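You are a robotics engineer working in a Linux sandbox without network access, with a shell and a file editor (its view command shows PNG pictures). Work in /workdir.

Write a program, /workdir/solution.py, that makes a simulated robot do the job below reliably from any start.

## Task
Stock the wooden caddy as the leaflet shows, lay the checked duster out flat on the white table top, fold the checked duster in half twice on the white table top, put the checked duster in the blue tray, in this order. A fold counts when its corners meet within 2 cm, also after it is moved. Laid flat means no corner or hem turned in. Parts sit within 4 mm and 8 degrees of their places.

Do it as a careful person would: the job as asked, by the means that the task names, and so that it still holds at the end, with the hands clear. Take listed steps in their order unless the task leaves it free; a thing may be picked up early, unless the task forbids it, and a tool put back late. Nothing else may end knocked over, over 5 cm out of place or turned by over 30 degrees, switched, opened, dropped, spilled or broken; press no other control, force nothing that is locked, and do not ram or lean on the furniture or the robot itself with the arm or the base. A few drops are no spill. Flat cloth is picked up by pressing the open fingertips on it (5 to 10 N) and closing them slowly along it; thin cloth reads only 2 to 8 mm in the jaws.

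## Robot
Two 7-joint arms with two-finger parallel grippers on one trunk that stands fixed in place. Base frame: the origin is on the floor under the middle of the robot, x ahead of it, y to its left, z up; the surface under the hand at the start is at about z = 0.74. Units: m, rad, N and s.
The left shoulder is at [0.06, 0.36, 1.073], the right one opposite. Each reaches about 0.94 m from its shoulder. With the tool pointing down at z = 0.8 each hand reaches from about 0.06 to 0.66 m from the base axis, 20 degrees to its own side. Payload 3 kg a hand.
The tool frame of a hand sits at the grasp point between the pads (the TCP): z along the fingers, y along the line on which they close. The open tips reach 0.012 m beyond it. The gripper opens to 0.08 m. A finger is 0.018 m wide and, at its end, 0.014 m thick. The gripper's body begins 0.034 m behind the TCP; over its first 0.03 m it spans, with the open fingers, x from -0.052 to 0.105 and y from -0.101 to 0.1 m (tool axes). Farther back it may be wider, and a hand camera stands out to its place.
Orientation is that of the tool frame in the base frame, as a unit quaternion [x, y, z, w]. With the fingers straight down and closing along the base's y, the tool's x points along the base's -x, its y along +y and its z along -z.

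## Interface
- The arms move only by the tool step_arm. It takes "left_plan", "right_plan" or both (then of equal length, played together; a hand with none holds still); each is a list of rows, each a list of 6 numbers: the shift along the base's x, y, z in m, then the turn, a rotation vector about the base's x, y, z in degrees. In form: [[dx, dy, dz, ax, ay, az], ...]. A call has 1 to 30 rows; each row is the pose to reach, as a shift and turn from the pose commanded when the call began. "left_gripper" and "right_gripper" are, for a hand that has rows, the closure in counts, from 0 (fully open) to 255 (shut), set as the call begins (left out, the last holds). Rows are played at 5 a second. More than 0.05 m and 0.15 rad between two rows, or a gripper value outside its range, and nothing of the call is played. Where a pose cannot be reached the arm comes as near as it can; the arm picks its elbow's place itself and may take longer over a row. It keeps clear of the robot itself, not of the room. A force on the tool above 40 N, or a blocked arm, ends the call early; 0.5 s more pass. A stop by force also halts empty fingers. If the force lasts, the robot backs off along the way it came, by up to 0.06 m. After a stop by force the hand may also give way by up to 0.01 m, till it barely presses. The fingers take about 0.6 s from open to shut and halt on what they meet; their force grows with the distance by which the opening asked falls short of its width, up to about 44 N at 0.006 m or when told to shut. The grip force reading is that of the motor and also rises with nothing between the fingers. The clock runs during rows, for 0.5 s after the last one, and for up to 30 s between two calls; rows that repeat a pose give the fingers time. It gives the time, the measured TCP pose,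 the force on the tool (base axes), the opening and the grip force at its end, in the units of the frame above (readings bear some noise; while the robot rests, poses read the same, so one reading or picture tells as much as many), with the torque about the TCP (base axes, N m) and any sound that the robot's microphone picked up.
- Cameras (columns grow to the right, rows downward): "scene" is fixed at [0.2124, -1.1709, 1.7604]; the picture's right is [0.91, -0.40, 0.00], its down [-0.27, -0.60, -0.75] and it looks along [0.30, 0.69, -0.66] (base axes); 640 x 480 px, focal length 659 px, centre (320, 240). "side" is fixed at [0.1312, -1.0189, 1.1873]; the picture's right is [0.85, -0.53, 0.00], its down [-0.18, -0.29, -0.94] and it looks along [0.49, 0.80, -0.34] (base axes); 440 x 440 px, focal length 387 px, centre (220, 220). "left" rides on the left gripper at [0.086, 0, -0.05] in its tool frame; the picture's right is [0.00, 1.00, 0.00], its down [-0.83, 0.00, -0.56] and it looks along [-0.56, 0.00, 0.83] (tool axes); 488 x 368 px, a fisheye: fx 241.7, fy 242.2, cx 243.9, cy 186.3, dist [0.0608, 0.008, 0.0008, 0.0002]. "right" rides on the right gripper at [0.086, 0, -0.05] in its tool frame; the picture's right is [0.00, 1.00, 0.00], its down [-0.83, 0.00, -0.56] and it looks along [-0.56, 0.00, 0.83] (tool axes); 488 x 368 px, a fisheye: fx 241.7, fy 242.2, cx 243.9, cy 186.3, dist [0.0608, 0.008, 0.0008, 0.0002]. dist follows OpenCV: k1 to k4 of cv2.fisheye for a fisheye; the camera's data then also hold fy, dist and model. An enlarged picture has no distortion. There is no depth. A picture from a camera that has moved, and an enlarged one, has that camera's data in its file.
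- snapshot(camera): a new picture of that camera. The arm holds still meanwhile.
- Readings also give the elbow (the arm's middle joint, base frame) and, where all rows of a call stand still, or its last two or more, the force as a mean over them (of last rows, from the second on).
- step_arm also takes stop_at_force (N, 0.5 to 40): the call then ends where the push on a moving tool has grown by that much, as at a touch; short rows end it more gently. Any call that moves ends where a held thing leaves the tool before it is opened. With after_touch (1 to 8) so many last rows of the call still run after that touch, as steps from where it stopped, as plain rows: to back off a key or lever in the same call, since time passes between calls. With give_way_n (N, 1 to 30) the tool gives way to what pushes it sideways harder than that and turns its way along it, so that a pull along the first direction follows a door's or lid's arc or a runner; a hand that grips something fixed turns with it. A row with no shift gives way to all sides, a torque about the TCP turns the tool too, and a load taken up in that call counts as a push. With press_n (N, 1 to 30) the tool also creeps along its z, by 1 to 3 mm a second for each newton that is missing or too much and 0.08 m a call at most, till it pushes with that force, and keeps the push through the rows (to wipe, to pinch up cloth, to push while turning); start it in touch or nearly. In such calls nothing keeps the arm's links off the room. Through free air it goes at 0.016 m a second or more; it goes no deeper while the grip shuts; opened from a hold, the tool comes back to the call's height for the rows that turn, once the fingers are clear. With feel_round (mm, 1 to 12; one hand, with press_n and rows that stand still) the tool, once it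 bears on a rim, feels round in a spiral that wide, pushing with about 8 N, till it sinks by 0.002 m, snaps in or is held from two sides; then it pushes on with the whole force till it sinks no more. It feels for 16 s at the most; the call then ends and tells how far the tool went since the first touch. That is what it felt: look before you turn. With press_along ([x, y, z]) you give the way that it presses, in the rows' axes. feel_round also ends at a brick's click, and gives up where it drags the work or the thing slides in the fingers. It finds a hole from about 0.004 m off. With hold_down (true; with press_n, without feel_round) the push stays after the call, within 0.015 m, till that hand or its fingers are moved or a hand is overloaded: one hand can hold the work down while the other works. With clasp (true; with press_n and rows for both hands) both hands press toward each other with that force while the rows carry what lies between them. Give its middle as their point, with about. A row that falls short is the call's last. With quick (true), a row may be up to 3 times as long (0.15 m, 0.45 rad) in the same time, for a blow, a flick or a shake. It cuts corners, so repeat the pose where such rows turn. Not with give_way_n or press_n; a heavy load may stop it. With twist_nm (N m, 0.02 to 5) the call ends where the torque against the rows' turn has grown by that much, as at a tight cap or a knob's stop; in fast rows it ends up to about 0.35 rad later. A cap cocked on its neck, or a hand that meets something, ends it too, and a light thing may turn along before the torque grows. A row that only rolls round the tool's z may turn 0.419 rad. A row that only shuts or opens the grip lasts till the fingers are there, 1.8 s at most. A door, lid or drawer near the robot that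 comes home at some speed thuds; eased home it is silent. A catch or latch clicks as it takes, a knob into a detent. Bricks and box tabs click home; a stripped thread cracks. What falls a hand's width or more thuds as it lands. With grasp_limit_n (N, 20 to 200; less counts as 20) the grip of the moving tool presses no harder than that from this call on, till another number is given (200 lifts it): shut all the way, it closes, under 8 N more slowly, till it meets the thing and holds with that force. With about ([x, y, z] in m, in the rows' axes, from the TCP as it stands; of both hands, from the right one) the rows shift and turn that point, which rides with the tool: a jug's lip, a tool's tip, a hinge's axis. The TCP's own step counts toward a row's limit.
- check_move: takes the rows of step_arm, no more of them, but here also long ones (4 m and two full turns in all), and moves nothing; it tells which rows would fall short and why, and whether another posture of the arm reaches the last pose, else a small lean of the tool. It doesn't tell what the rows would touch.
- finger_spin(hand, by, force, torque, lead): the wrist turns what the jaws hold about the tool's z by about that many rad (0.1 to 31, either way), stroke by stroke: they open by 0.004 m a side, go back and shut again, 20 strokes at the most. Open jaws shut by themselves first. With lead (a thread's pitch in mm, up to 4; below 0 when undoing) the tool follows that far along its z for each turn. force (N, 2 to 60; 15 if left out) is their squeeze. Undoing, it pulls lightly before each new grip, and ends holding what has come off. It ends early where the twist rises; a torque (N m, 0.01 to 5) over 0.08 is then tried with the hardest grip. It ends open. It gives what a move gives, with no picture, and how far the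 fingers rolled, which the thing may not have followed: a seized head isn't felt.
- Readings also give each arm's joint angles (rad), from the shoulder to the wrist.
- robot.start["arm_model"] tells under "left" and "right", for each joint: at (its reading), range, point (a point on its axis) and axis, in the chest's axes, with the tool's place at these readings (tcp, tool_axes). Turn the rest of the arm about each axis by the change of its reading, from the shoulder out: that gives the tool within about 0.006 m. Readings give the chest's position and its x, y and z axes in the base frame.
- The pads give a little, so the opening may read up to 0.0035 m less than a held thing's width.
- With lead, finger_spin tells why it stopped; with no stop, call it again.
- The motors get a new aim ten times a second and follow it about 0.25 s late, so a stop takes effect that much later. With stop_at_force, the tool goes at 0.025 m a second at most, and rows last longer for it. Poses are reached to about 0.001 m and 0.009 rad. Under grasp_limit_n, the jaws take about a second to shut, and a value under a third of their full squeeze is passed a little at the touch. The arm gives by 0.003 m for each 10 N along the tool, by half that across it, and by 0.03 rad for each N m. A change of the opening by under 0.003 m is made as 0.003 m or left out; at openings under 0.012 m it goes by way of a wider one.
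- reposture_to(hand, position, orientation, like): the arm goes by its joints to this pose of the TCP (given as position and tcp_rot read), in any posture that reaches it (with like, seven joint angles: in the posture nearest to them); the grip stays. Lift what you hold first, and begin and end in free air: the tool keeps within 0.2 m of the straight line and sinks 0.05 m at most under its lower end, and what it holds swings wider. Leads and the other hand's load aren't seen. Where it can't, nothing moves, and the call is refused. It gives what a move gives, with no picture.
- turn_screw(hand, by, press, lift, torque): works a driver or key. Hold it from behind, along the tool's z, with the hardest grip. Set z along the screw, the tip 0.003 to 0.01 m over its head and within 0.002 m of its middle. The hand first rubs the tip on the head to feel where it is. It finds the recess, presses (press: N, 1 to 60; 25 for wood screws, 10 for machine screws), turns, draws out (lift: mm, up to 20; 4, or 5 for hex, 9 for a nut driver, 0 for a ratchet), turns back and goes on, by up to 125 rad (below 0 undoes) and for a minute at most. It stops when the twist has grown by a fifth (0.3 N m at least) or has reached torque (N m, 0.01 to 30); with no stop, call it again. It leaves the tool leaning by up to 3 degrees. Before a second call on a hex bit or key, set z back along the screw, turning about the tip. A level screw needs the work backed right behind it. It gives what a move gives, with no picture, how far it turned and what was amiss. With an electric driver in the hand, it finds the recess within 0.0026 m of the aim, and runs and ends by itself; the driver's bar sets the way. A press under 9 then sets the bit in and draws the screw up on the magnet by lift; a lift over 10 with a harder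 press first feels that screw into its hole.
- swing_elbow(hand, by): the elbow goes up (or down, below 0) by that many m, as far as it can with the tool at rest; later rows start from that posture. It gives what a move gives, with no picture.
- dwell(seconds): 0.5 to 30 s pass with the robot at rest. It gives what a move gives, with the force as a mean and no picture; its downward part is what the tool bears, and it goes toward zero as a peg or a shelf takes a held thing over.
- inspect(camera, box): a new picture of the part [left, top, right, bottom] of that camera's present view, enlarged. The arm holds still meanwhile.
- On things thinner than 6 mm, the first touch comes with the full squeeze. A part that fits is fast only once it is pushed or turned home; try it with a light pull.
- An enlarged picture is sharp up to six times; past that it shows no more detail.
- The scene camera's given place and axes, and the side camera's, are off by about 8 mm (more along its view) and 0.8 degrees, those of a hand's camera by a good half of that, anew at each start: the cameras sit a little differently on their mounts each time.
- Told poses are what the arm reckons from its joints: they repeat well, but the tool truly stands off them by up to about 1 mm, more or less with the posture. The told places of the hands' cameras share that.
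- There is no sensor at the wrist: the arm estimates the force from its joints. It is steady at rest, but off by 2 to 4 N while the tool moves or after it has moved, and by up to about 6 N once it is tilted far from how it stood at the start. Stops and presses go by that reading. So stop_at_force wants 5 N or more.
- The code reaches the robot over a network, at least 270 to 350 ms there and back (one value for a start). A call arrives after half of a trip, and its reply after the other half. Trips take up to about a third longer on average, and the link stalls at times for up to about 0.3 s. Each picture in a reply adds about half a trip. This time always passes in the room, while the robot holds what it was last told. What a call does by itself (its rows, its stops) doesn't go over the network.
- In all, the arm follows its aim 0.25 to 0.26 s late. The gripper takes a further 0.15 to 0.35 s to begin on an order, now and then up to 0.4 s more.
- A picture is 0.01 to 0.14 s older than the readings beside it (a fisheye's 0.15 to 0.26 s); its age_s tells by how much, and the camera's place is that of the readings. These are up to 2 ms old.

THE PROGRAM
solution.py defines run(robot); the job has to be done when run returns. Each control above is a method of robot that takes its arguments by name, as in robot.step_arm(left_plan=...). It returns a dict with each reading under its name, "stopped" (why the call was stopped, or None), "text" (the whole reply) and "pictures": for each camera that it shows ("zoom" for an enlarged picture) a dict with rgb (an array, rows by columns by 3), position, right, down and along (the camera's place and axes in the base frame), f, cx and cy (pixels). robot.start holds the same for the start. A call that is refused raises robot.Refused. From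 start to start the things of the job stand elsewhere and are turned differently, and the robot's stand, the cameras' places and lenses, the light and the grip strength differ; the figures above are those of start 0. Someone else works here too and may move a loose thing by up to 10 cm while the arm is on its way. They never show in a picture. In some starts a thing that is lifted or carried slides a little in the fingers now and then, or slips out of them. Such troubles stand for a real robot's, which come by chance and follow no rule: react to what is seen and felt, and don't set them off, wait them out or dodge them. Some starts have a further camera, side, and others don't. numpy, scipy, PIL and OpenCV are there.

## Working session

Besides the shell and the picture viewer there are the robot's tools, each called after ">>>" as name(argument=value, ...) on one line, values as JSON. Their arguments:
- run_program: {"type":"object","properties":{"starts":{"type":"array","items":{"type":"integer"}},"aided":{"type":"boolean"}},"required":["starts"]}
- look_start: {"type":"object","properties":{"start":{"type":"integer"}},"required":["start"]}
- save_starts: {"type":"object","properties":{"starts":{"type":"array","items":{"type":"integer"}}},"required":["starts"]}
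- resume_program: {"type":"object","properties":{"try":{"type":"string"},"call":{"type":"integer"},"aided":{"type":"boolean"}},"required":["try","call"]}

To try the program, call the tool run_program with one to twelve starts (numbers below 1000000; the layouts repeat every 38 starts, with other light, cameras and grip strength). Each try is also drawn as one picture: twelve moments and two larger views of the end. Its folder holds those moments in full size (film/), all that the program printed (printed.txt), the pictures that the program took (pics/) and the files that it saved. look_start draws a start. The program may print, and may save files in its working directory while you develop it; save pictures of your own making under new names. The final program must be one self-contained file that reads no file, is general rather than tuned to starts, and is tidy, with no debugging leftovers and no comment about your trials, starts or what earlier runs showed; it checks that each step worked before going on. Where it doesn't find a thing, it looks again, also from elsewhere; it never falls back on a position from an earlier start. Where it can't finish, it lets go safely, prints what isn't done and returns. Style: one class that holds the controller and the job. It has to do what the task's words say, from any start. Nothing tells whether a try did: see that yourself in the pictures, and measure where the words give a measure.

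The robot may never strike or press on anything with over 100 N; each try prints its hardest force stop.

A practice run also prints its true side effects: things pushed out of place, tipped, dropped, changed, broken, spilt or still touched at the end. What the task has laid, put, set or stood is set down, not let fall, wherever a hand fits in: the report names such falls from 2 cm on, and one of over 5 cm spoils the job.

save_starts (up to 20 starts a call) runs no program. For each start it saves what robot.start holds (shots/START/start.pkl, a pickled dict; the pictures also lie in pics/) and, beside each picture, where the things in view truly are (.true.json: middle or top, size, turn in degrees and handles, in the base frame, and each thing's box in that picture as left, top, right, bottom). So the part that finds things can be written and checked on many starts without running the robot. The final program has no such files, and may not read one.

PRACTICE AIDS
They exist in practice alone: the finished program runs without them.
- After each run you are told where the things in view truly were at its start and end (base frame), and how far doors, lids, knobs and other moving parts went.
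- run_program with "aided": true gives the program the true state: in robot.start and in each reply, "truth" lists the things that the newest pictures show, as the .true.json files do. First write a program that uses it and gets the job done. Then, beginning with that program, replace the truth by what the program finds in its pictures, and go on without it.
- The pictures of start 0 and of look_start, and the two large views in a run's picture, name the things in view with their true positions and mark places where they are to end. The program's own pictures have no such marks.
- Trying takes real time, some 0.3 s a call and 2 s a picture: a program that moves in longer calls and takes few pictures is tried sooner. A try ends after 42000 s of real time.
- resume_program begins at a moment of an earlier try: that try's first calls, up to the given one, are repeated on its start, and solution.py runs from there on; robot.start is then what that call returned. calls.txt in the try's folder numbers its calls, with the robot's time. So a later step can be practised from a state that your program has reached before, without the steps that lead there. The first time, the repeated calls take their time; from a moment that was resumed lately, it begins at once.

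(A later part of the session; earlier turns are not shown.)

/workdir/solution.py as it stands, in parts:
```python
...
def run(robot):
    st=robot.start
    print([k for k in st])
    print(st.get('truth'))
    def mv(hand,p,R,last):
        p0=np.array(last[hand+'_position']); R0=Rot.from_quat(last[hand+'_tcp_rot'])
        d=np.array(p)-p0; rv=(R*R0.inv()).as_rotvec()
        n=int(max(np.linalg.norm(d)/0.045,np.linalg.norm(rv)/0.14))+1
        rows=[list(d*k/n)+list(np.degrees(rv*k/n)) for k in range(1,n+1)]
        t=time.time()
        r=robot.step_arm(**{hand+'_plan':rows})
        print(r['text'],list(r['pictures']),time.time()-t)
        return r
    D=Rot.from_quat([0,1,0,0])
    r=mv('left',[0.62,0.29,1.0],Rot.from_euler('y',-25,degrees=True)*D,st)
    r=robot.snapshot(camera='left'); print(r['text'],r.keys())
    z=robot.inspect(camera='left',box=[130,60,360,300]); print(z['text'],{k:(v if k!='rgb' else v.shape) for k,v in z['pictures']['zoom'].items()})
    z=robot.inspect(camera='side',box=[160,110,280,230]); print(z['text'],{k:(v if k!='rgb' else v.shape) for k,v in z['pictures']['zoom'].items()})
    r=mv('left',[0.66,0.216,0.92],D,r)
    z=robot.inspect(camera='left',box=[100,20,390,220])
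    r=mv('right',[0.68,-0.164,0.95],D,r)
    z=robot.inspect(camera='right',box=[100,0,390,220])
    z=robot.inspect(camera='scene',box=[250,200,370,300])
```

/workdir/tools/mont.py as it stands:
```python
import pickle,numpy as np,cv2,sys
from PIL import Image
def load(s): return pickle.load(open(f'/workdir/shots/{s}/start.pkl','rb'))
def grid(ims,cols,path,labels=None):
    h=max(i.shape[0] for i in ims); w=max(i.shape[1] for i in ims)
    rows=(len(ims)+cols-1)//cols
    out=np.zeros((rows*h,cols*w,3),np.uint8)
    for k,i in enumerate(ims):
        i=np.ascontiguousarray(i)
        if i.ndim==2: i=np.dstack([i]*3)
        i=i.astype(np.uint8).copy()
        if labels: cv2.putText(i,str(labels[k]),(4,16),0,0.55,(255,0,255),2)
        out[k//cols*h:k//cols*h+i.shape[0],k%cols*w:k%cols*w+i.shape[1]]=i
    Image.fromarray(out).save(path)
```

>>> run_program(starts=[0], aided=true)

```text
start 0: the program crashed; ended at 3 s after 4 calls; force stops 0; side effects: none; picture: runs/003_start0/film.png
truly, at the start (base frame, m): wooden caddy middle [0.66, 0.216, 0.78], turned -86.0 degrees; white sleeving spool middle [0.523, 0.24, 0.762], turned -17.0 degrees; red sleeving spool middle [0.424, 0.304, 0.762], turned -158.0 degrees; yellow sleeving spool middle [0.492, 0.041, 0.762], turned -63.0 degrees; green sleeving spool middle [0.713, 0.41, 0.762], turned 6.0 degrees; blue terminal pot middle [0.446, 0.237, 0.764], turned -117.0 degrees; red terminal pot middle [0.526, 0.165, 0.764], turned -179.0 degrees; yellow terminal pot middle [0.65, 0.507, 0.764], turned 78.0 degrees; amber tape roll middle [0.53, 0.38, 0.749], turned -110.0 degrees; amber tape roll middle [0.468, 0.496, 0.749], turned 65.0 degrees; amber tape roll middle [0.574, 0.499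, 0.749], turned 162.0 degrees; checked duster middle [0.627, -0.164, 0.765], its own corners [[0.549, -0.064, 0.743], [0.617, -0.151, 0.741], [0.72, -0.239, 0.741], [0.623, -0.098, 0.775]], 17% lying open; white table top top [0.723, -0.097, 0.74], turned -88.0 degrees; tray top [0.619, -0.489, 0.744], turned -104.0 degrees; blue tray middle [0.619, -0.489, 0.757], turned -104.0 degrees; caddy leaflet middle [0.916, 0.292, 0.873], turned -89.0 degrees
truly, at the end (base frame, m): wooden caddy middle [0.66, 0.216, 0.78], turned -86.0 degrees; white sleeving spool middle [0.523, 0.24, 0.762], turned -17.0 degrees; red sleeving spool middle [0.424, 0.304, 0.762], turned -158.0 degrees; yellow sleeving spool middle [0.492, 0.041, 0.762], turned -63.0 degrees; green sleeving spool middle [0.713, 0.41, 0.762], turned 6.0 degrees; blue terminal pot middle [0.446, 0.237, 0.764], turned -117.0 degrees; red terminal pot middle [0.526, 0.165, 0.764], turned -179.0 degrees; yellow terminal pot middle [0.65, 0.507, 0.764], turned 78.0 degrees; amber tape roll middle [0.53, 0.38, 0.749], turned -110.0 degrees; amber tape roll middle [0.468, 0.496, 0.749], turned 65.0 degrees; amber tape roll middle [0.574, 0.499, 0.749], turned 162.0 degrees; checked duster middle [0.627, -0.164, 0.765], its own corners [[0.549, -0.064, 0.743], [0.617, -0.151, 0.741], [0.72, -0.239, 0.741], [0.623, -0.098, 0.775]], 17% lying open; white table top top [0.723, -0.097, 0.74], turned -88.0 degrees; tray top [0.619, -0.489, 0.744], turned -104.0 degrees; caddy leaflet middle [0.916, 0.292, 0.873], turned -89.0 degrees; blue tray middle [0.619, -0.489, 0.757], turned -104.0 degrees
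}, {'name': 'white table top', 'top': [0.723, -0.097, 0.74], 'size': [1.345, 0.68], 'yaw': -88.0}, {'name': 'tray', 'top': [0.619, -0.489, 0.744], 'size': [0.229, 0.284], 'yaw': -104.0}, {'name': 'blue tray', 'centre': [0.619, -0.489, 0.757], 'size': [0.235, 0.29, 0.035], 'yaw': -104.0, 'tilt': 0, 'foot_top_z': [0.74, 0.775]}, {'name': 'caddy leaflet', 'centre': [0.916, 0.292, 0.873], 'size': [0.42, 0.193, 0.265], 'yaw': -89.0, 'tilt': 0, 'foot_top_z': [0.74, 1.005]}]
t: 1.5
left_position: [0.6205, 0.2895, 1.0006]
left_tcp_rot: [-0.001, 0.977, 0.002, 0.214]
left_contact_force: [-0.4, -0.7, 0.0]
left_wrist_torque: [-0.02, -0.08, -0.23]
left_gripper_width: 0.08
left_grip_force: 0.0
left_joint angles: [0.005, 0.009, 0.11, 2.414, -0.188, 0.295, 0.288]
left_elbow: [0.1449, 0.35, 1.3878]
right_position: [0.6487, -0.1987, 1.0779]
right_tcp_rot: [-0.001, 1.0, 0.0, 0.001]
right_contact_force: [-0.8, -0.9, 0.5]
right_wrist_torque: [0.03, -0.09, 0.14]
right_gripper_width: 0.08
right_grip_force: 0.1
right_joint angles: [0.194, 0.185, 0.079, 1.813, -0.017, 1.141, 0.276]
right_elbow: [0.1949, -0.3271, 1.369]
left joints allow a turn about the tool's z of: [3.84, -1.745]
chest position: [-0.0002, -0.0, 1.0731]
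chest axes: [[1.0, 0.0, 0.0002], [0.0, 1.0, 0.0001], [-0.0002, -0.0001, 1.0]] [] 1.5952348709106445
taken dict_keys(['stopped', 'text', 'taken', 'truth', 'pictures'])
1.77 times; it has an f, cx and cy of its own {'position': array([0.5198, 0.2894, 1.0104]), 'right': array([-0.0017,  1.    ,  0.0022]), 'down': array([ 0.5149, -0.001 ,  0.8572]), 'along': array([ 0.8572,  0.0026, -0.5149]), 'f': 428.3, 'cx': 241.2, 'cy': 258.6, 'age_s': 0.192, 'rgb': (488, 488, 3)}
3.67 times; it has an f, cx and cy of its own {'position': array([ 0.1312, -1.0189,  1.1873]), 'right': array([ 0.8509, -0.5254,  0.    ]), 'down': array([-0.1777, -0.2877, -0.9411]), 'along': array([ 0.4944,  0.8007, -0.3381]), 'f': 1417.9, 'cx': 220.0, 'cy': 403.3, 'age_s': 0.11, 'rgb': (440, 440, 3)}
Traceback (most recent call last):
  File "solution.py", line 21, in run
    r=mv('left',[0.66,0.216,0.92],D,r)
  File "solution.py", line 8, in mv
    p0=np.array(last[hand+'_position']); R0=Rot.from_quat(last[hand+'_tcp_rot'])
                ~~~~^^^^^^^^^^^^^^^^^^
KeyError: 'left_position'
```

```bash
cd /workdir; ls -R runs/003_start0; cat runs/003_start0/calls.txt; sed -i "s/r=robot.snapshot(camera='left'); print(r\['text'\],r.keys())/robot.snapshot(camera='left')/; /truth/d" solution.py
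```

```text
runs/003_start0:
calls.txt
film
film.png
pics
printed.txt
solution.py

runs/003_start0/film:
00_0s.png
01_0s.png
02_0s.png
03_0s.png
04_0s.png
05_0s.png
06_3s.png
07_3s.png
08_3s.png
09_3s.png
10_3s.png
11_3s.png

runs/003_start0/pics:
000_left.json
000_left.png
000_right.json
000_right.png
000_scene.json
000_scene.png
000_side.json
000_side.png
002_left.json
002_left.png
003_zoom.json
003_zoom.png
004_zoom.json
004_zoom.png
1 1.5 s step_arm
2 1.9 s snapshot
3 2.5 s inspect
4 3.0 s inspect
```

>>> run_program(starts=[0], aided=true)

```text
start 0: the program ran to its end; ended at 8 s after 9 calls; force stops 0; side effects: none; picture: runs/004_start0/film.png
truly, at the start (base frame, m): wooden caddy middle [0.66, 0.216, 0.78], turned -86.0 degrees; white sleeving spool middle [0.523, 0.24, 0.762], turned -17.0 degrees; red sleeving spool middle [0.424, 0.304, 0.762], turned -158.0 degrees; yellow sleeving spool middle [0.492, 0.041, 0.762], turned -63.0 degrees; green sleeving spool middle [0.713, 0.41, 0.762], turned 6.0 degrees; blue terminal pot middle [0.446, 0.237, 0.764], turned -117.0 degrees; red terminal pot middle [0.526, 0.165, 0.764], turned -179.0 degrees; yellow terminal pot middle [0.65, 0.507, 0.764], turned 78.0 degrees; amber tape roll middle [0.53, 0.38, 0.749], turned -110.0 degrees; amber tape roll middle [0.468, 0.496, 0.749], turned 65.0 degrees; amber tape roll middle [0.574, 0.499, 0.749], turned 162.0 degrees; checked duster middle [0.627, -0.164, 0.765], its own corners [[0.549, -0.064, 0.743], [0.617, -0.151, 0.741], [0.72, -0.239, 0.741], [0.623, -0.098, 0.775]], 17% lying open; white table top top [0.723, -0.097, 0.74], turned -88.0 degrees; tray top [0.619, -0.489, 0.744], turned -104.0 degrees; blue tray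 middle [0.619, -0.489, 0.757], turned -104.0 degrees; caddy leaflet middle [0.916, 0.292, 0.873], turned -89.0 degrees
truly, at the end (base frame, m): wooden caddy middle [0.66, 0.216, 0.78], turned -86.0 degrees; white sleeving spool middle [0.523, 0.24, 0.762], turned -17.0 degrees; red sleeving spool middle [0.424, 0.304, 0.762], turned -158.0 degrees; yellow sleeving spool middle [0.492, 0.041, 0.762], turned -63.0 degrees; green sleeving spool middle [0.713, 0.41, 0.762], turned 6.0 degrees; blue terminal pot middle [0.446, 0.237, 0.764], turned -117.0 degrees; red terminal pot middle [0.526, 0.165, 0.764], turned -179.0 degrees; yellow terminal pot middle [0.65, 0.507, 0.764], turned 78.0 degrees; amber tape roll middle [0.53, 0.38, 0.749], turned -110.0 degrees; amber tape roll middle [0.468, 0.496, 0.749], turned 65.0 degrees; amber tape roll middle [0.574, 0.499, 0.749], turned 162.0 degrees; checked duster middle [0.627, -0.164, 0.765], its own corners [[0.549, -0.064, 0.743], [0.617, -0.151, 0.741], [0.72, -0.239, 0.741], [0.623, -0.098, 0.775]], 17% lying open; white table top top [0.723, -0.097, 0.74], turned -88.0 degrees; tray top [0.619, -0.489, 0.744], turned -104.0 degrees; caddy leaflet middle [0.916, 0.292, 0.873], turned -89.0 degrees; blue tray middle [0.619, -0.489, 0.757], turned -104.0 degrees
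9, -0.3271, 1.369]
left joints allow a turn about the tool's z of: [3.84, -1.745]
chest position: [-0.0002, -0.0, 1.0731]
chest axes: [[1.0, 0.0, 0.0002], [0.0, 1.0, 0.0001], [-0.0002, -0.0001, 1.0]] [] 1.7106895446777344
1.77 times; it has an f, cx and cy of its own {'position': array([0.5198, 0.2894, 1.0104]), 'right': array([-0.0017,  1.    ,  0.0022]), 'down': array([ 0.5149, -0.001 ,  0.8572]), 'along': array([ 0.8572,  0.0026, -0.5149]), 'f': 428.3, 'cx': 241.2, 'cy': 258.6, 'age_s': 0.202, 'rgb': (488, 488, 3)}
3.67 times; it has an f, cx and cy of its own {'position': array([ 0.1312, -1.0189,  1.1873]), 'right': array([ 0.8509, -0.5254,  0.    ]), 'down': array([-0.1777, -0.2877, -0.9411]), 'along': array([ 0.4944,  0.8007, -0.3381]), 'f': 1417.9, 'cx': 220.0, 'cy': 403.3, 'age_s': 0.087, 'rgb': (440, 440, 3)}
t: 4.8
left_position: [0.6592, 0.2159, 0.92]
left_tcp_rot: [0.001, 1.0, -0.001, 0.001]
left_contact_force: [-2.0, 0.1, -0.3]
left_wrist_torque: [-0.1, -0.06, -0.1]
left_gripper_width: 0.08
left_grip_force: 0.0
left_joint angles: [0.073, 0.391, 0.171, 1.957, -0.089, 0.801, 0.293]
left_elbow: [0.2539, 0.332, 1.3339]
right_position: [0.6486, -0.1987, 1.0782]
right_tcp_rot: [-0.002, 1.0, 0.0, 0.001]
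right_contact_force: [-0.8, -1.0, 0.1]
right_wrist_torque: [0.08, -0.05, 0.1]
right_gripper_width: 0.08
right_grip_force: 0.1
right_joint angles: [0.194, 0.183, 0.079, 1.815, -0.017, 1.141, 0.276]
right_elbow: [0.1949, -0.3271, 1.369]
left joints allow a turn about the tool's z of: [4.538, -1.92]
chest position: [-0.0003, 0.0001, 1.0731]
chest axes: [[1.0, 0.0, 0.0003], [0.0, 1.0, 0.0], [-0.0003, 0.0, 1.0]] [] 2.073228120803833
t: 6.9
left_position: [0.6591, 0.2162, 0.9196]
left_tcp_rot: [0.001, 1.0, -0.002, 0.002]
left_contact_force: [-2.0, -0.2, -0.6]
left_wrist_torque: [-0.04, -0.01, -0.09]
left_gripper_width: 0.08
left_grip_force: 0.1
left_joint angles: [0.072, 0.389, 0.173, 1.96, -0.087, 0.794, 0.291]
left_elbow: [0.2531, 0.332, 1.335]
right_position: [0.6807, -0.1643, 0.9501]
right_tcp_rot: [-0.002, 1.0, -0.001, 0.001]
right_contact_force: [-0.4, -2.6, 0.2]
right_wrist_torque: [0.27, 0.02, 0.08]
right_gripper_width: 0.08
right_grip_force: 0.2
right_joint angles: [0.229, 0.436, 0.086, 1.789, -0.047, 0.918, 0.332]
right_elbow: [0.2611, -0.306, 1.3249]
right joints allow a turn about the tool's z of: [1.92, -4.538]
chest position: [-0.0001, 0.0001, 1.0731]
chest axes: [[1.0, 0.0, 0.0001], [0.0, 1.0, 0.0], [-0.0001, 0.0, 1.0]] [] 2.3774659633636475
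```

```bash
cd /workdir; ls runs/004_start0/pics; python3 -c "
import sys; sys.path.insert(0,'tools')
from mont import *
L=lambda n:np.array(Image.open('runs/004_start0/pics/'+n).convert('RGB'))
import glob,os
fs=sorted(os.path.basename(f) for f in glob.glob('runs/004_start0/pics/*zoom.png'))
ims=[L(f) for f in fs]
ims=[cv2.resize(i[::-1,::-1] if k in(0,2,3) else i,None,fx=1.3,fy=1.3,interpolation=cv2.INTER_CUBIC) for k,i in enumerate(ims)]
grid(ims,3,'view/a.png',fs)
"
```

```text
000_left.json
000_left.png
000_right.json
000_right.png
000_scene.json
000_scene.png
000_side.json
000_side.png
002_left.json
002_left.png
003_zoom.json
003_zoom.png
004_zoom.json
004_zoom.png
006_zoom.json
006_zoom.png
009_zoom.json
009_zoom.png
010_zoom.json
010_zoom.png
```

View /workdir/view/a.png

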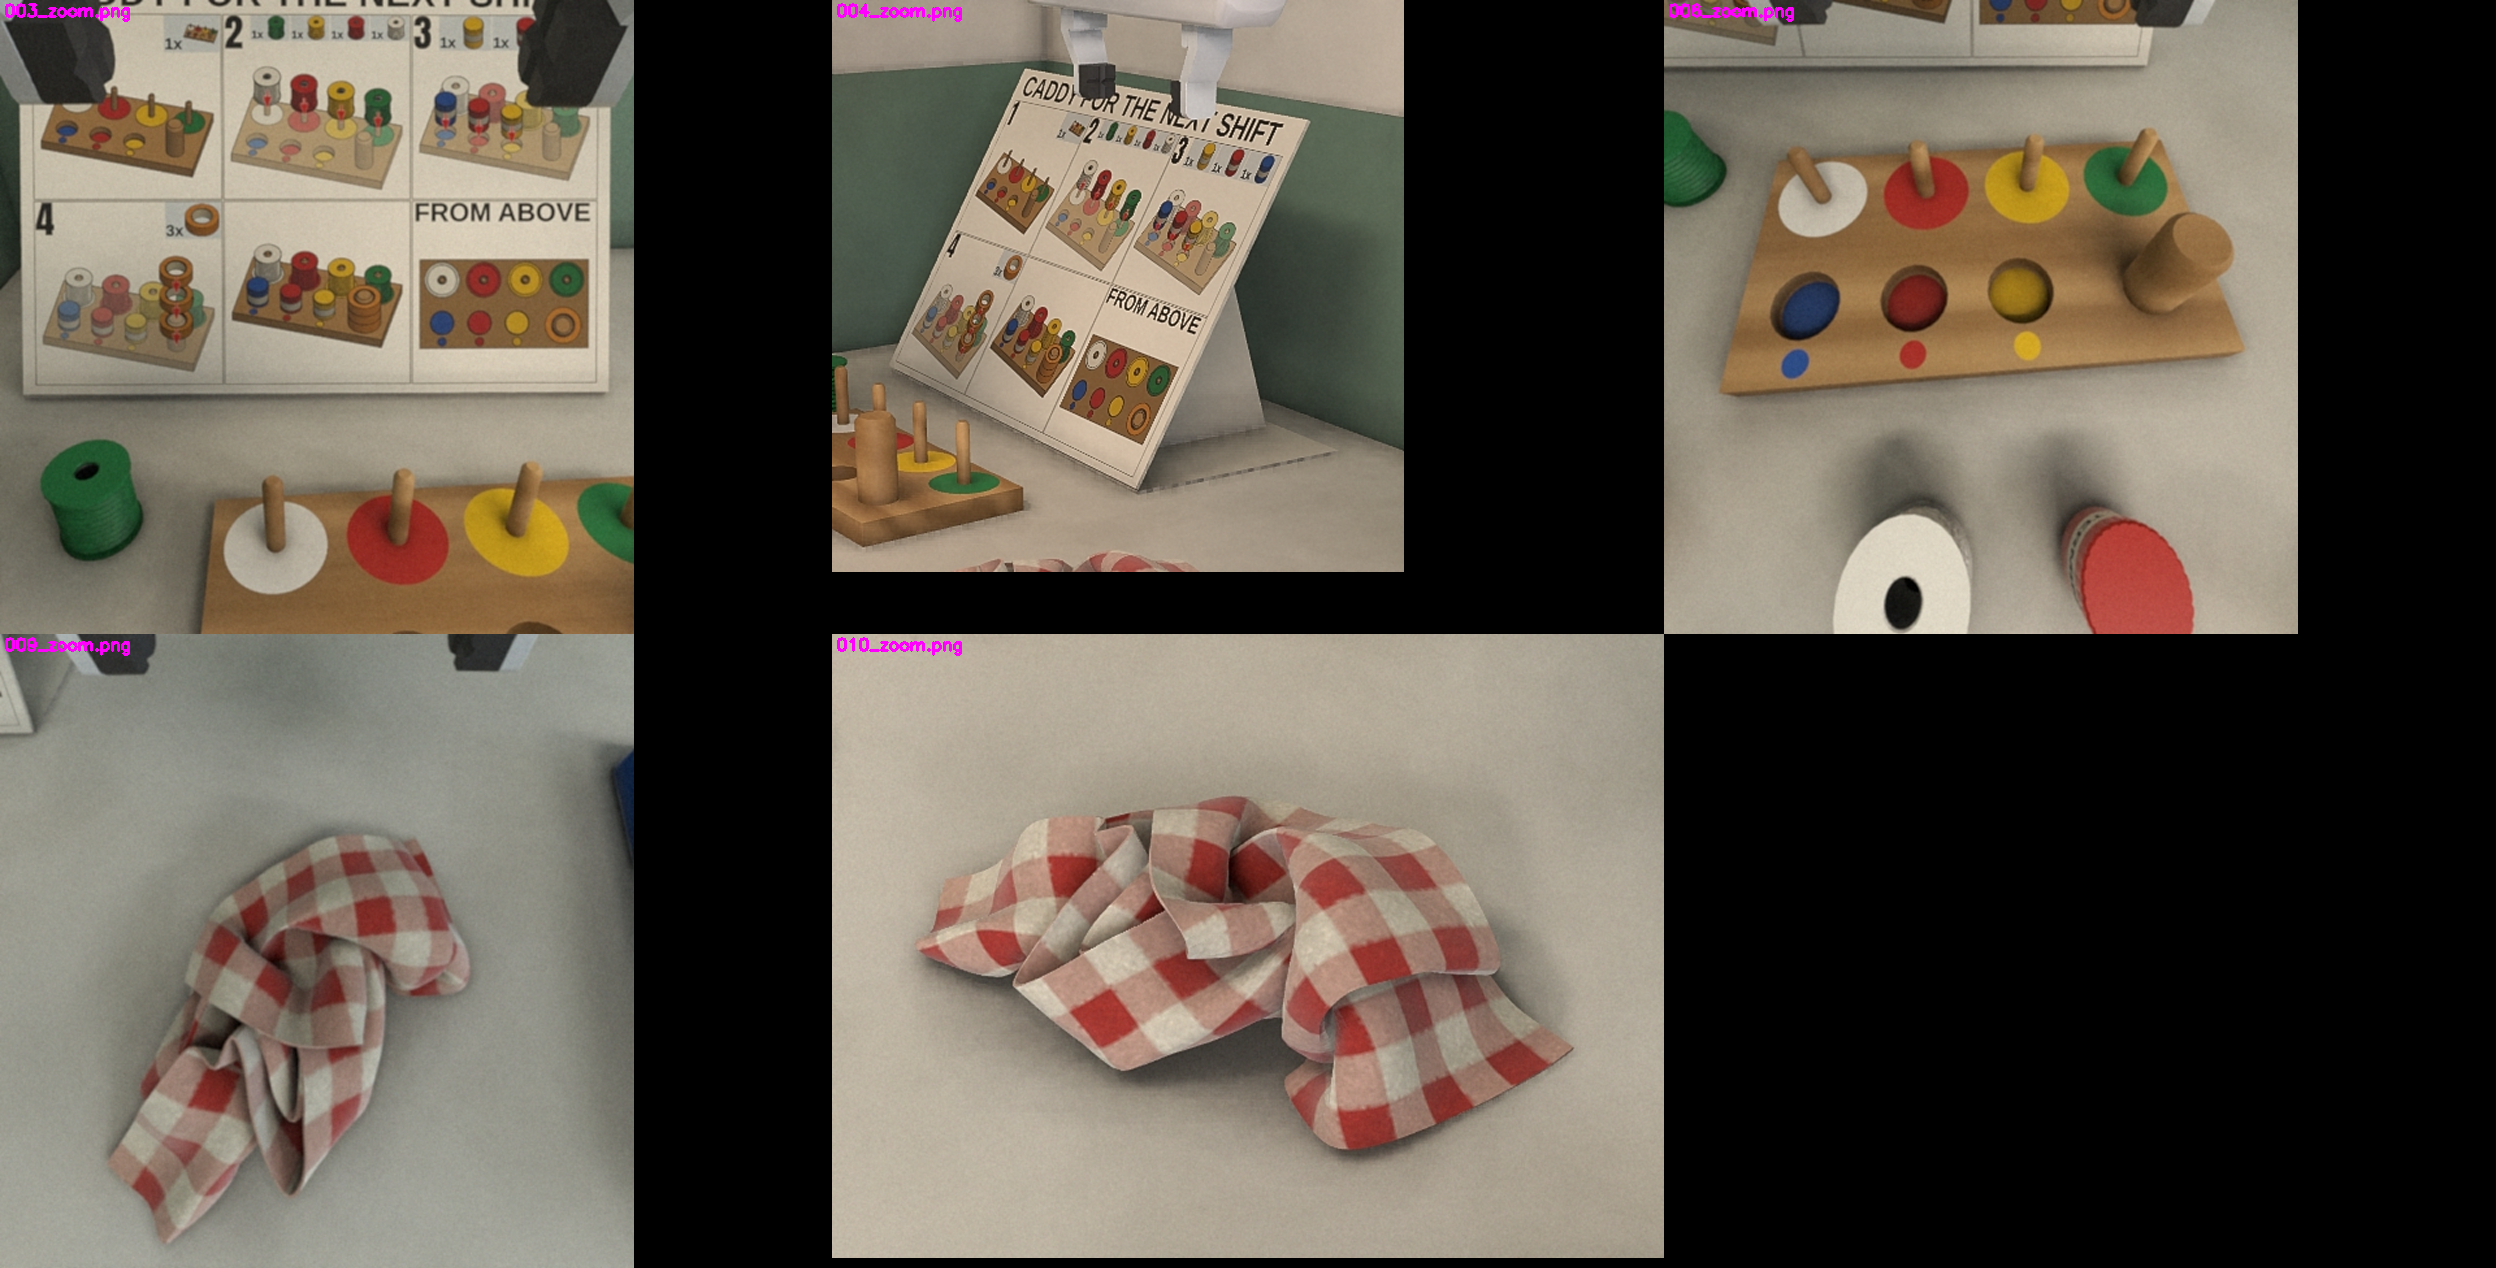

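```bash
cd /workdir; python3 -c "
import sys; sys.path.insert(0,'tools')
from mont import *
grid([load(s)['pictures']['left']['rgb'][::-1,::-1] for s in range(9,25)],4,'view/a.png',list(range(9,25)))
grid([load(s)['pictures']['left']['rgb'][::-1,::-1] for s in range(25,38)],4,'view/b.png',list(range(25,38)))
import json
for s in range(38):
    d=load(s)
    T={}
    for c in d['pictures']:
        for t in json.load(open(f'shots/{s}/pics/000_{c}.true.json'))['things']:
            T[(t['name'],tuple(t.get('centre',t.get('top'))))]=t
    P=[t for t in T.values() if any(w in t['name'] for w in ('spool','pot','roll'))]
    C=np.array([t['centre'][:2] for t in P])
    D=np.linalg.norm(C[:,None]-C[None],axis=2)+np.eye(len(C))
    r=np.linalg.norm(C-[0.06,0.36],axis=1)
    tr=[t for t in T.values() if t['name']=='tray']
    print(s,len(P),'mind %.3f'%D.min(),'reach %.2f %.2f'%(r.min(),r.max()),'y %.2f %.2f'%(C[:,1].min(),C[:,1].max()),max(t['tilt'] for t in P),tr[0]['top'] if tr else None,tr[0]['yaw'] if tr else None,tr[0]['size'] if tr else None, d['left_position'],d['right_position'], d['chest position'])
"
```

```text
0 10 mind 0.071 reach 0.37 0.65 y 0.04 0.51 0 [0.619, -0.489, 0.744] -104.0 [0.229, 0.284] [0.5303, 0.3218, 1.0488] [0.649, -0.1986, 1.0779] [-0.0, 0.0001, 1.0731]
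1 10 mind 0.079 reach 0.52 0.83 y 0.04 0.51 0 [0.639, -0.534, 0.744] -87.0 [0.229, 0.284] [0.5539, 0.3454, 1.0269] [0.5755, -0.2036, 1.0749] [0.0001, 0.0001, 1.073]
2 10 mind 0.074 reach 0.38 0.73 y 0.25 0.69 0 [0.754, -0.284, 0.744] -69.0 [0.229, 0.284] [0.4168, 0.4399, 1.0546] [0.5945, -0.0004, 1.0836] [-0.0001, -0.0001, 1.0728]
3 10 mind 0.070 reach 0.42 0.73 y 0.09 0.54 0 [0.686, -0.467, 0.744] -56.0 [0.229, 0.284] [0.5057, 0.2418, 1.0228] [0.6388, -0.2054, 1.0323] [-0.0, 0.0001, 1.0729]
4 10 mind 0.074 reach 0.38 0.65 y 0.05 0.55 0 [0.744, -0.513, 0.744] -90.0 [0.229, 0.284] [0.4897, 0.2232, 1.0299] [0.6392, -0.146, 1.0344] [-0.0001, -0.0, 1.0731]
5 10 mind 0.086 reach 0.31 0.65 y 0.16 0.64 0 [0.678, -0.403, 0.744] -59.0 [0.229, 0.284] [0.4636, 0.3144, 1.0726] [0.5486, -0.0904, 1.1005] [0.0, 0.0002, 1.0729]
6 10 mind 0.069 reach 0.47 0.81 y 0.03 0.52 0 [0.527, -0.472, 0.744] -91.0 [0.229, 0.284] [0.5946, 0.275, 1.0985] [0.4949, -0.1744, 1.0193] [-0.0001, 0.0001, 1.0729]
7 10 mind 0.083 reach 0.38 0.71 y -0.03 0.51 0 [0.552, -0.502, 0.744] -106.0 [0.229, 0.284] [0.5776, 0.3309, 1.1052] [0.5373, -0.1127, 1.0877] [0.0001, 0.0001, 1.0729]
8 10 mind 0.074 reach 0.49 0.76 y 0.13 0.59 0 [0.767, -0.503, 0.744] -75.0 [0.229, 0.284] [0.5125, 0.4061, 1.0652] [0.5809, -0.124, 1.0045] [0.0002, 0.0002, 1.0731]
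9 10 mind 0.066 reach 0.45 0.82 y 0.15 0.66 0 [0.637, -0.398, 0.744] -128.0 [0.229, 0.284] [0.4662, 0.466, 1.0267] [0.4818, -0.0538, 1.0417] [-0.0001, -0.0001, 1.0731]
10 10 mind 0.079 reach 0.62 0.86 y -0.27 0.22 0 [0.376, -0.81, 0.744] -110.0 [0.229, 0.284] [0.4056, 0.0609, 1.0824] [0.4828, -0.4118, 1.1082] [0.0, -0.0, 1.0731]
11 10 mind 0.096 reach 0.51 0.89 y -0.04 0.48 0 [0.546, -0.57, 0.744] -112.0 [0.229, 0.284] [0.4947, 0.1962, 1.1086] [0.5652, -0.1739, 1.0714] [-0.0001, -0.0, 1.073]
12 10 mind 0.076 reach 0.44 0.79 y 0.03 0.54 0 [0.536, -0.368, 0.744] -91.0 [0.229, 0.284] [0.5689, 0.4016, 1.0761] [0.6187, -0.1187, 1.0532] [0.0, 0.0, 1.0731]
13 10 mind 0.075 reach 0.34 0.64 y 0.22 0.69 0 [0.788, -0.288, 0.744] -76.0 [0.229, 0.284] [0.4314, 0.3789, 1.0098] [0.5388, -0.0147, 1.109] [-0.0001, -0.0, 1.0732]
14 10 mind 0.088 reach 0.46 0.82 y -0.02 0.48 0 [0.563, -0.63, 0.744] -94.0 [0.229, 0.284] [0.5263, 0.1765, 1.0737] [0.5608, -0.2011, 1.0612] [0.0002, 0.0001, 1.0729]
15 10 mind 0.076 reach 0.49 0.82 y 0.06 0.59 0 [0.672, -0.352, 0.744] -92.0 [0.229, 0.284] [0.5198, 0.4375, 1.0559] [0.4086, -0.0414, 1.0735] [-0.0001, 0.0001, 1.0729]
16 10 mind 0.083 reach 0.45 0.78 y 0.10 0.51 0 [0.477, -0.5, 0.744] -106.0 [0.229, 0.284] [0.5059, 0.1905, 1.0962] [0.6402, -0.2041, 1.0196] [-0.0001, 0.0, 1.073]
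17 10 mind 0.090 reach 0.34 0.69 y 0.07 0.52 0 [0.727, -0.382, 0.744] -104.0 [0.229, 0.284] [0.4361, 0.3314, 1.095] [0.613, -0.1565, 1.0572] [0.0001, -0.0001, 1.073]
18 10 mind 0.093 reach 0.29 0.56 y 0.11 0.63 0 [0.629, -0.36, 0.744] -100.0 [0.229, 0.284] [0.4553, 0.4164, 1.0375] [0.5874, -0.0284, 1.0729] [-0.0, 0.0001, 1.073]
19 10 mind 0.091 reach 0.31 0.68 y 0.04 0.61 0 [0.757, -0.388, 0.744] -60.0 [0.229, 0.284] [0.4072, 0.3644, 1.006] [0.6205, -0.0394, 1.0986] [-0.0, -0.0, 1.0729]
20 10 mind 0.075 reach 0.26 0.62 y 0.14 0.59 0 [0.543, -0.353, 0.744] -76.0 [0.229, 0.284] [0.4263, 0.3938, 1.0093] [0.406, -0.0623, 1.0916] [0.0, 0.0001, 1.0731]
21 10 mind 0.079 reach 0.42 0.67 y 0.15 0.61 0 [0.694, -0.379, 0.744] -115.0 [0.229, 0.284] [0.536, 0.3718, 1.0264] [0.4848, -0.0164, 1.0857] [0.0, -0.0001, 1.073]
22 10 mind 0.072 reach 0.47 0.79 y 0.03 0.56 0 [0.613, -0.493, 0.744] -78.0 [0.229, 0.284] [0.5357, 0.2695, 1.0121] [0.5192, -0.1094, 1.0568] [0.0001, -0.0, 1.0729]
23 10 mind 0.077 reach 0.34 0.68 y -0.05 0.50 0 [0.452, -0.569, 0.744] -72.0 [0.229, 0.284] [0.5544, 0.2866, 1.0605] [0.579, -0.1477, 1.0841] [-0.0001, 0.0001, 1.073]
24 10 mind 0.072 reach 0.42 0.72 y 0.04 0.50 0 [0.58, -0.446, 0.744] -89.0 [0.229, 0.284] [0.504, 0.2187, 1.0853] [0.5279, -0.2328, 1.0158] [0.0002, 0.0001, 1.073]
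25 10 mind 0.076 reach 0.48 0.82 y -0.02 0.50 0 [0.558, -0.495, 0.744] -134.0 [0.229, 0.284] [0.5767, 0.3599, 1.0547] [0.4809, -0.2062, 1.1118] [0.0, 0.0, 1.0731]
26 10 mind 0.080 reach 0.43 0.83 y 0.33 0.80 0 [0.595, -0.086, 0.744] -105.0 [0.229, 0.284] [0.3992, 0.4772, 1.0905] [0.6237, 0.0405, 1.0673] [-0.0, -0.0001, 1.073]
27 10 mind 0.084 reach 0.28 0.76 y 0.36 0.88 0 [0.76, -0.068, 0.744] -99.0 [0.229, 0.284] [0.1571, 0.6521, 1.047] [0.6183, 0.0217, 1.0985] [-0.0001, 0.0001, 1.073]
28 10 mind 0.083 reach 0.50 0.77 y 0.01 0.53 0 [0.627, -0.416, 0.744] -85.0 [0.229, 0.284] [0.5306, 0.3094, 1.0266] [0.5535, -0.1442, 1.0621] [0.0, -0.0, 1.0731]
29 10 mind 0.076 reach 0.34 0.67 y 0.04 0.46 0 [0.559, -0.495, 0.744] -84.0 [0.229, 0.284] [0.6039, 0.3003, 1.1026] [0.5074, -0.1749, 1.1083] [-0.0001, -0.0002, 1.073]
30 10 mind 0.094 reach 0.45 0.79 y -0.01 0.40 0 [0.597, -0.512, 0.744] -129.0 [0.229, 0.284] [0.5895, 0.23, 1.0449] [0.4722, -0.2789, 1.0811] [-0.0, -0.0, 1.073]
31 10 mind 0.081 reach 0.38 0.73 y -0.04 0.53 0 [0.491, -0.487, 0.744] -104.0 [0.229, 0.284] [0.5934, 0.2723, 1.0125] [0.565, -0.2329, 1.0208] [0.0002, -0.0, 1.0728]
32 10 mind 0.065 reach 0.37 0.71 y 0.10 0.63 0 [0.687, -0.297, 0.744] -104.0 [0.229, 0.284] [0.483, 0.3312, 1.0317] [0.4837, -0.0356, 1.0067] [-0.0001, 0.0001, 1.0729]
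33 10 mind 0.073 reach 0.48 0.77 y 0.02 0.56 0 [0.704, -0.358, 0.744] -84.0 [0.229, 0.284] [0.4543, 0.3455, 1.0349] [0.6305, -0.18, 1.0071] [0.0, 0.0001, 1.073]
34 10 mind 0.080 reach 0.28 0.66 y 0.22 0.70 0 [0.722, -0.334, 0.744] -72.0 [0.229, 0.284] [0.4149, 0.4961, 1.0458] [0.5371, 0.0407, 1.0459] [0.0001, -0.0001, 1.0729]
35 10 mind 0.085 reach 0.32 0.66 y 0.15 0.70 0 [0.701, -0.379, 0.744] -95.0 [0.229, 0.284] [0.4903, 0.4064, 1.0195] [0.4851, -0.0226, 1.0885] [-0.0001, 0.0, 1.0729]
36 10 mind 0.070 reach 0.29 0.63 y 0.28 0.75 0 [0.62, -0.163, 0.744] -103.0 [0.229, 0.284] [0.3793, 0.5634, 1.0993] [0.4849, 0.017, 1.0698] [-0.0, 0.0, 1.0731]
37 10 mind 0.076 reach 0.46 0.71 y 0.09 0.52 0 [0.633, -0.541, 0.744] -66.0 [0.229, 0.284] [0.6115, 0.3101, 1.0383] [0.6082, -0.2059, 1.103] [0.0, 0.0001, 1.0728]
```

View /workdir/view/a.png

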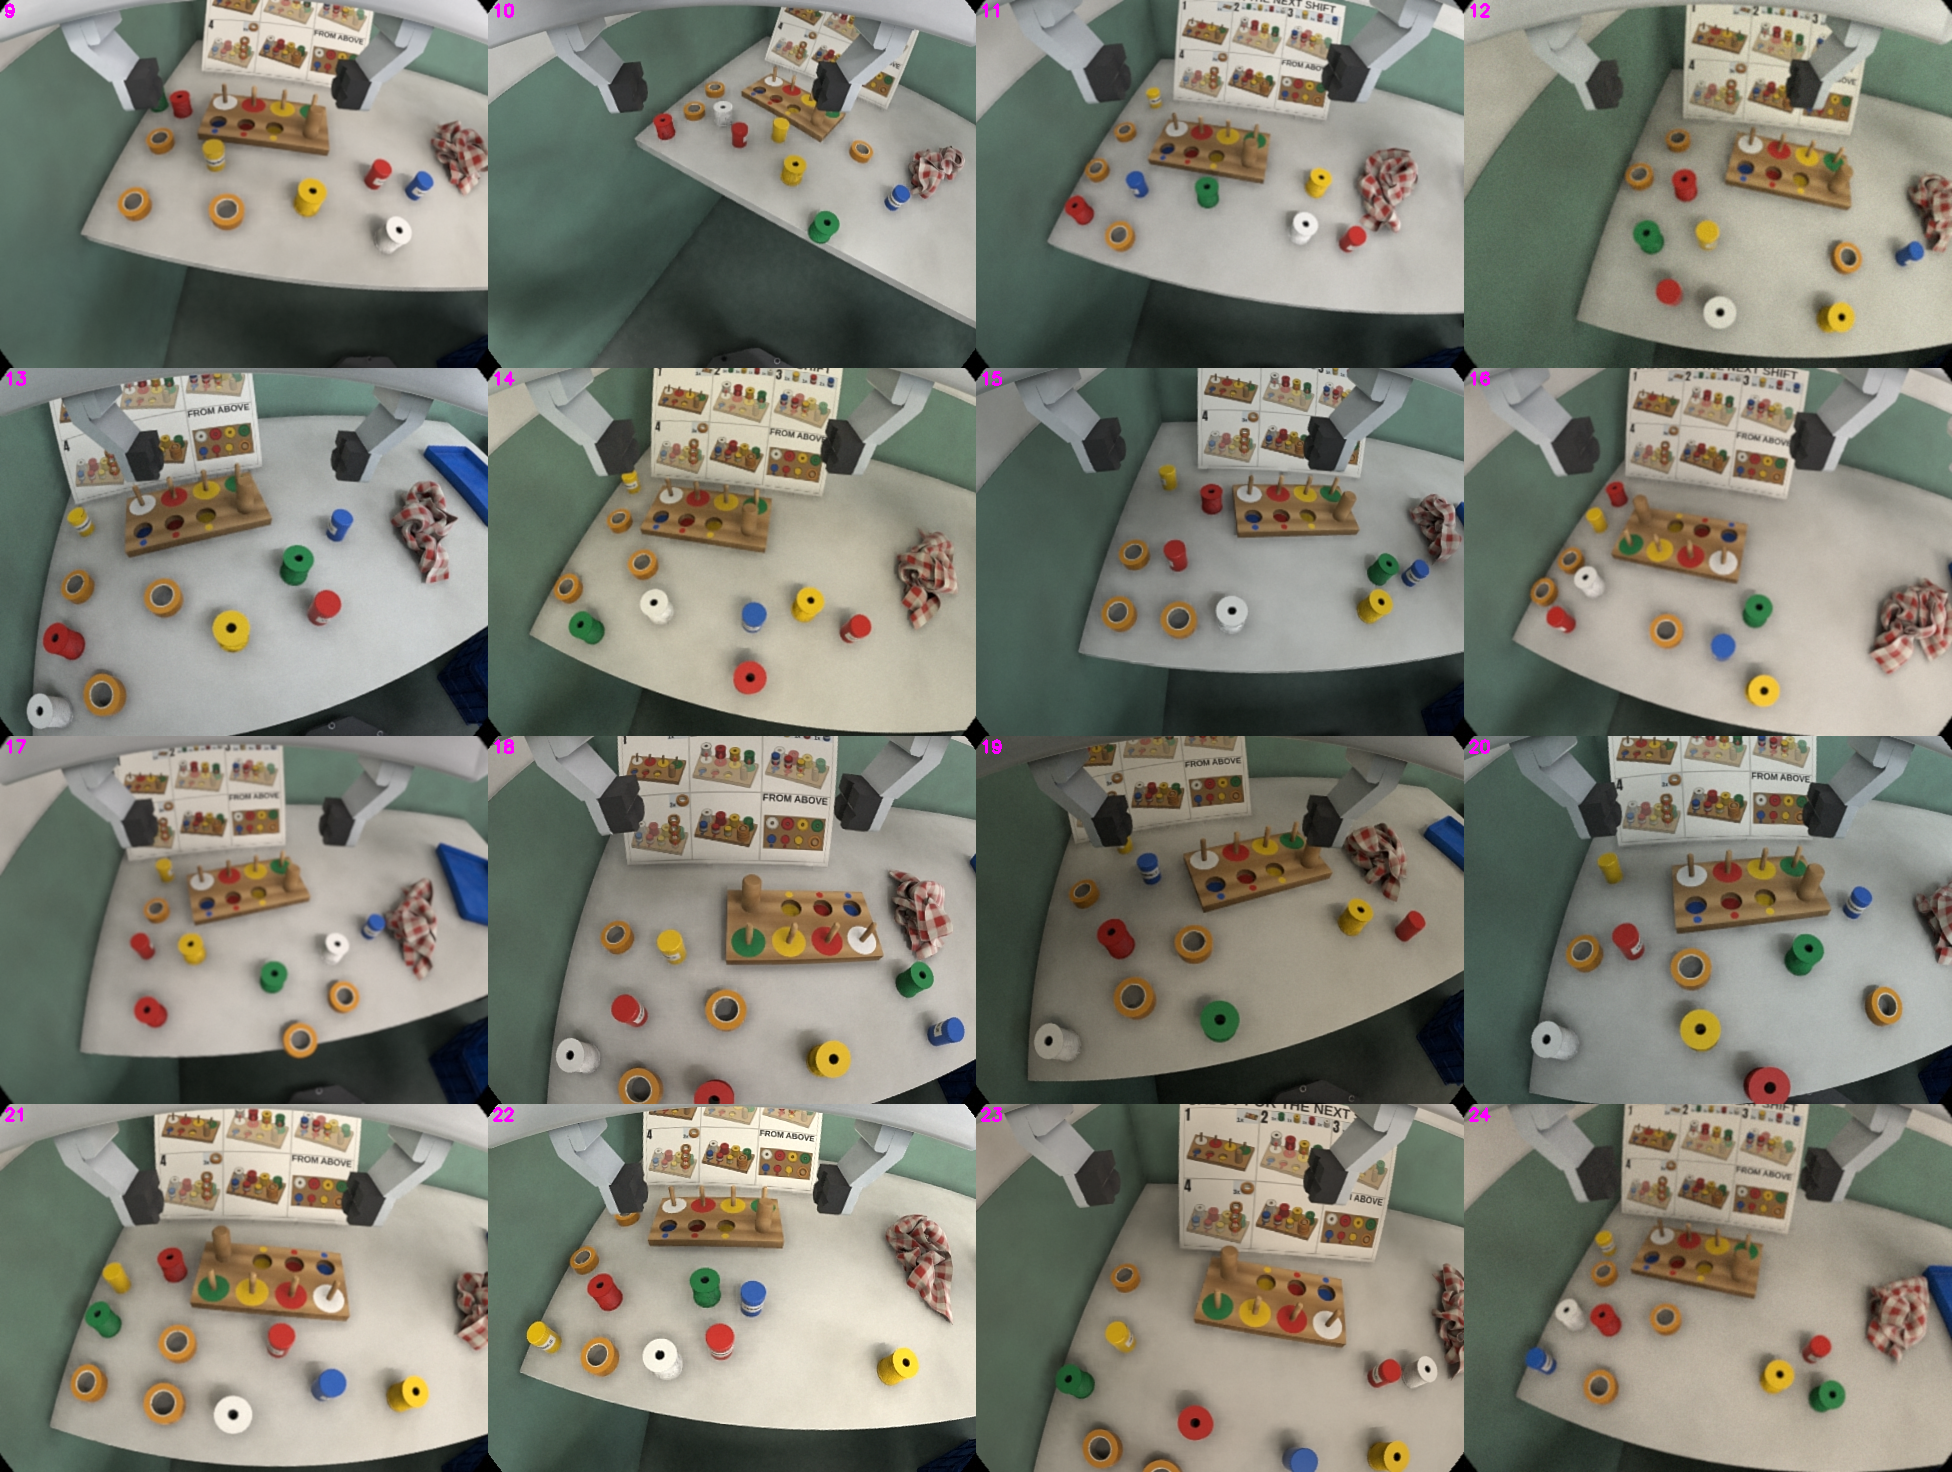

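```bash
cd /workdir; mkdir -p dev; cat > dev/base.py <<'E'
import numpy as np, time, cv2, pickle
from scipy.spatial.transform import Rotation as Rot, Slerp
HANDS=('left','right')
DOWN=Rot.from_quat([0,1,0,0])
def ori(yaw=0,tilt=0,toward=0):
    """yaw: about z (deg); fingers lean by tilt (deg) so that the tips point toward heading `toward`"""
    a=np.radians(toward)
    return Rot.from_rotvec(np.radians(tilt)*np.array([np.sin(a),-np.cos(a),0]))*Rot.from_euler('z',yaw,degrees=True)*DOWN
class Dev:
    def __init__(s,robot):
        s.robot=robot; s.st=dict(robot.start); s.truth=robot.start.get('truth'); s.t0=time.time()
        if 'left_position' not in s.st: s.take(robot.dwell(seconds=0.5))
    def take(s,r):
        s.st.update({k:v for k,v in r.items() if k!='pictures'})
        if r.get('truth'): s.truth=r['truth']
        return r
    def pos(s,h): return np.array(s.st[h+'_position'])
    def rot(s,h): return Rot.from_quat(s.st[h+'_tcp_rot'])
    def force(s,h): return np.array(s.st[h+'_contact_force'])
    def width(s,h): return s.st[h+'_gripper_width']
    def log(s,tag=''):
        print('%6.1f/%5.0f'%(s.st['t'],time.time()-s.t0),tag,*[f"{h[0]} p{s.st[h+'_position']} f{s.st[h+'_contact_force']} w{s.st[h+'_gripper_width']} g{s.st[h+'_grip_force']}" for h in HANDS],s.st.get('stopped'))
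    def move(s,step=0.045,hold=0,grip={},tag='',**kw):
        goals={h:kw.pop(h) for h in HANDS if h in kw}
        W={}
        for h,g in goals.items():
            if not isinstance(g,list): g=[g]
            w=[(s.pos(h),s.rot(h))]
            for p,R in g: w.append((w[-1][0] if p is None else np.array(p,float),w[-1][1] if R is None else R))
            W[h]=w
        m=len(next(iter(W.values())))
        P={h:[] for h in W}
        for k in range(1,m):
            n=max(int(max(np.linalg.norm(w[k][0]-w[k-1][0])/step,(w[k][1]*w[k-1][1].inv()).magnitude()/0.14))+1 for w in W.values())
            for h,w in W.items():
                rv=(w[k][1]*w[k-1][1].inv()).as_rotvec()
                for i in range(1,n+1): P[h].append((w[k-1][0]+(w[k][0]-w[k-1][0])*i/n,Rot.from_rotvec(rv*i/n)*w[k-1][1]))
        for h in P: P[h]+=[P[h][-1]]*hold
        N=len(next(iter(P.values())))
        base={h:W[h][0] for h in W}
        for a in range(0,N,30):
            args={}
            for h in P:
                args[h+'_plan']=[[float(v) for v in list(p-base[h][0])+list((R*base[h][1].inv()).as_rotvec(degrees=True))] for p,R in P[h][a:a+30]]
                base[h]=P[h][min(a+29,N-1)]
                if h in grip: args[h+'_gripper']=int(grip[h])
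            r=s.take(s.robot.step_arm(**args,**kw))
            if r['stopped']: break
        s.log(tag)
        return r
    def still(s,hands,n=3,grip=None,tag='',**kw):
        args={}
        for h in hands:
            args[h+'_plan']=[[0]*6]*n
            if grip is not None: args[h+'_gripper']=int(grip)
        r=s.take(s.robot.step_arm(**args,**kw)); s.log(tag); return r
    def snap(s,c):
        return s.take(s.robot.snapshot(camera=c))['pictures'][c]
    def zoom(s,c,box):
        return s.take(s.robot.inspect(camera=c,box=[int(b) for b in box]))['pictures']['zoom']
    def thing(s,name):
        return [t for t in s.truth if t['name']==name][0]
    def duster(s,cam='scene'):
        s.snap(cam); d=s.thing('checked duster'); print('   duster',{k:v for k,v in d.items() if k not in('name','box')}); return d
E
cat > dev/e1.py <<'E'
def run(robot):
    s=Dev(robot)
    d=s.duster()
    c=np.array(d['centre']); 
    s.move(right=((c[0],c[1],0.85),ori()),left=((0.35,0.35,1.05),ori()))
    r=s.move(right=((c[0],c[1],0.752),ori()),stop_at_force=6); print(r['text'])
    r=s.still(['right'],3,255); print(r['text'])
    s.move(right=((c[0],c[1],1.15),ori()))
    s.duster(); s.snap('side'); s.snap('right')
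    s.take(robot.dwell(seconds=2)); s.duster(); s.log()
    s.move(left=((0.45,0.25,0.95),ori(-50,40,-50)))
    s.snap('left'); s.duster()
E
cat > tools/use.sh <<'E'
#!/bin/bash
cd /workdir; cat "$@" > solution.py; python3 -c "import ast;ast.parse(open('solution.py').read())"
E
chmod +x tools/use.sh; tools/use.sh dev/base.py dev/e1.py
```

```text
(no output)
```

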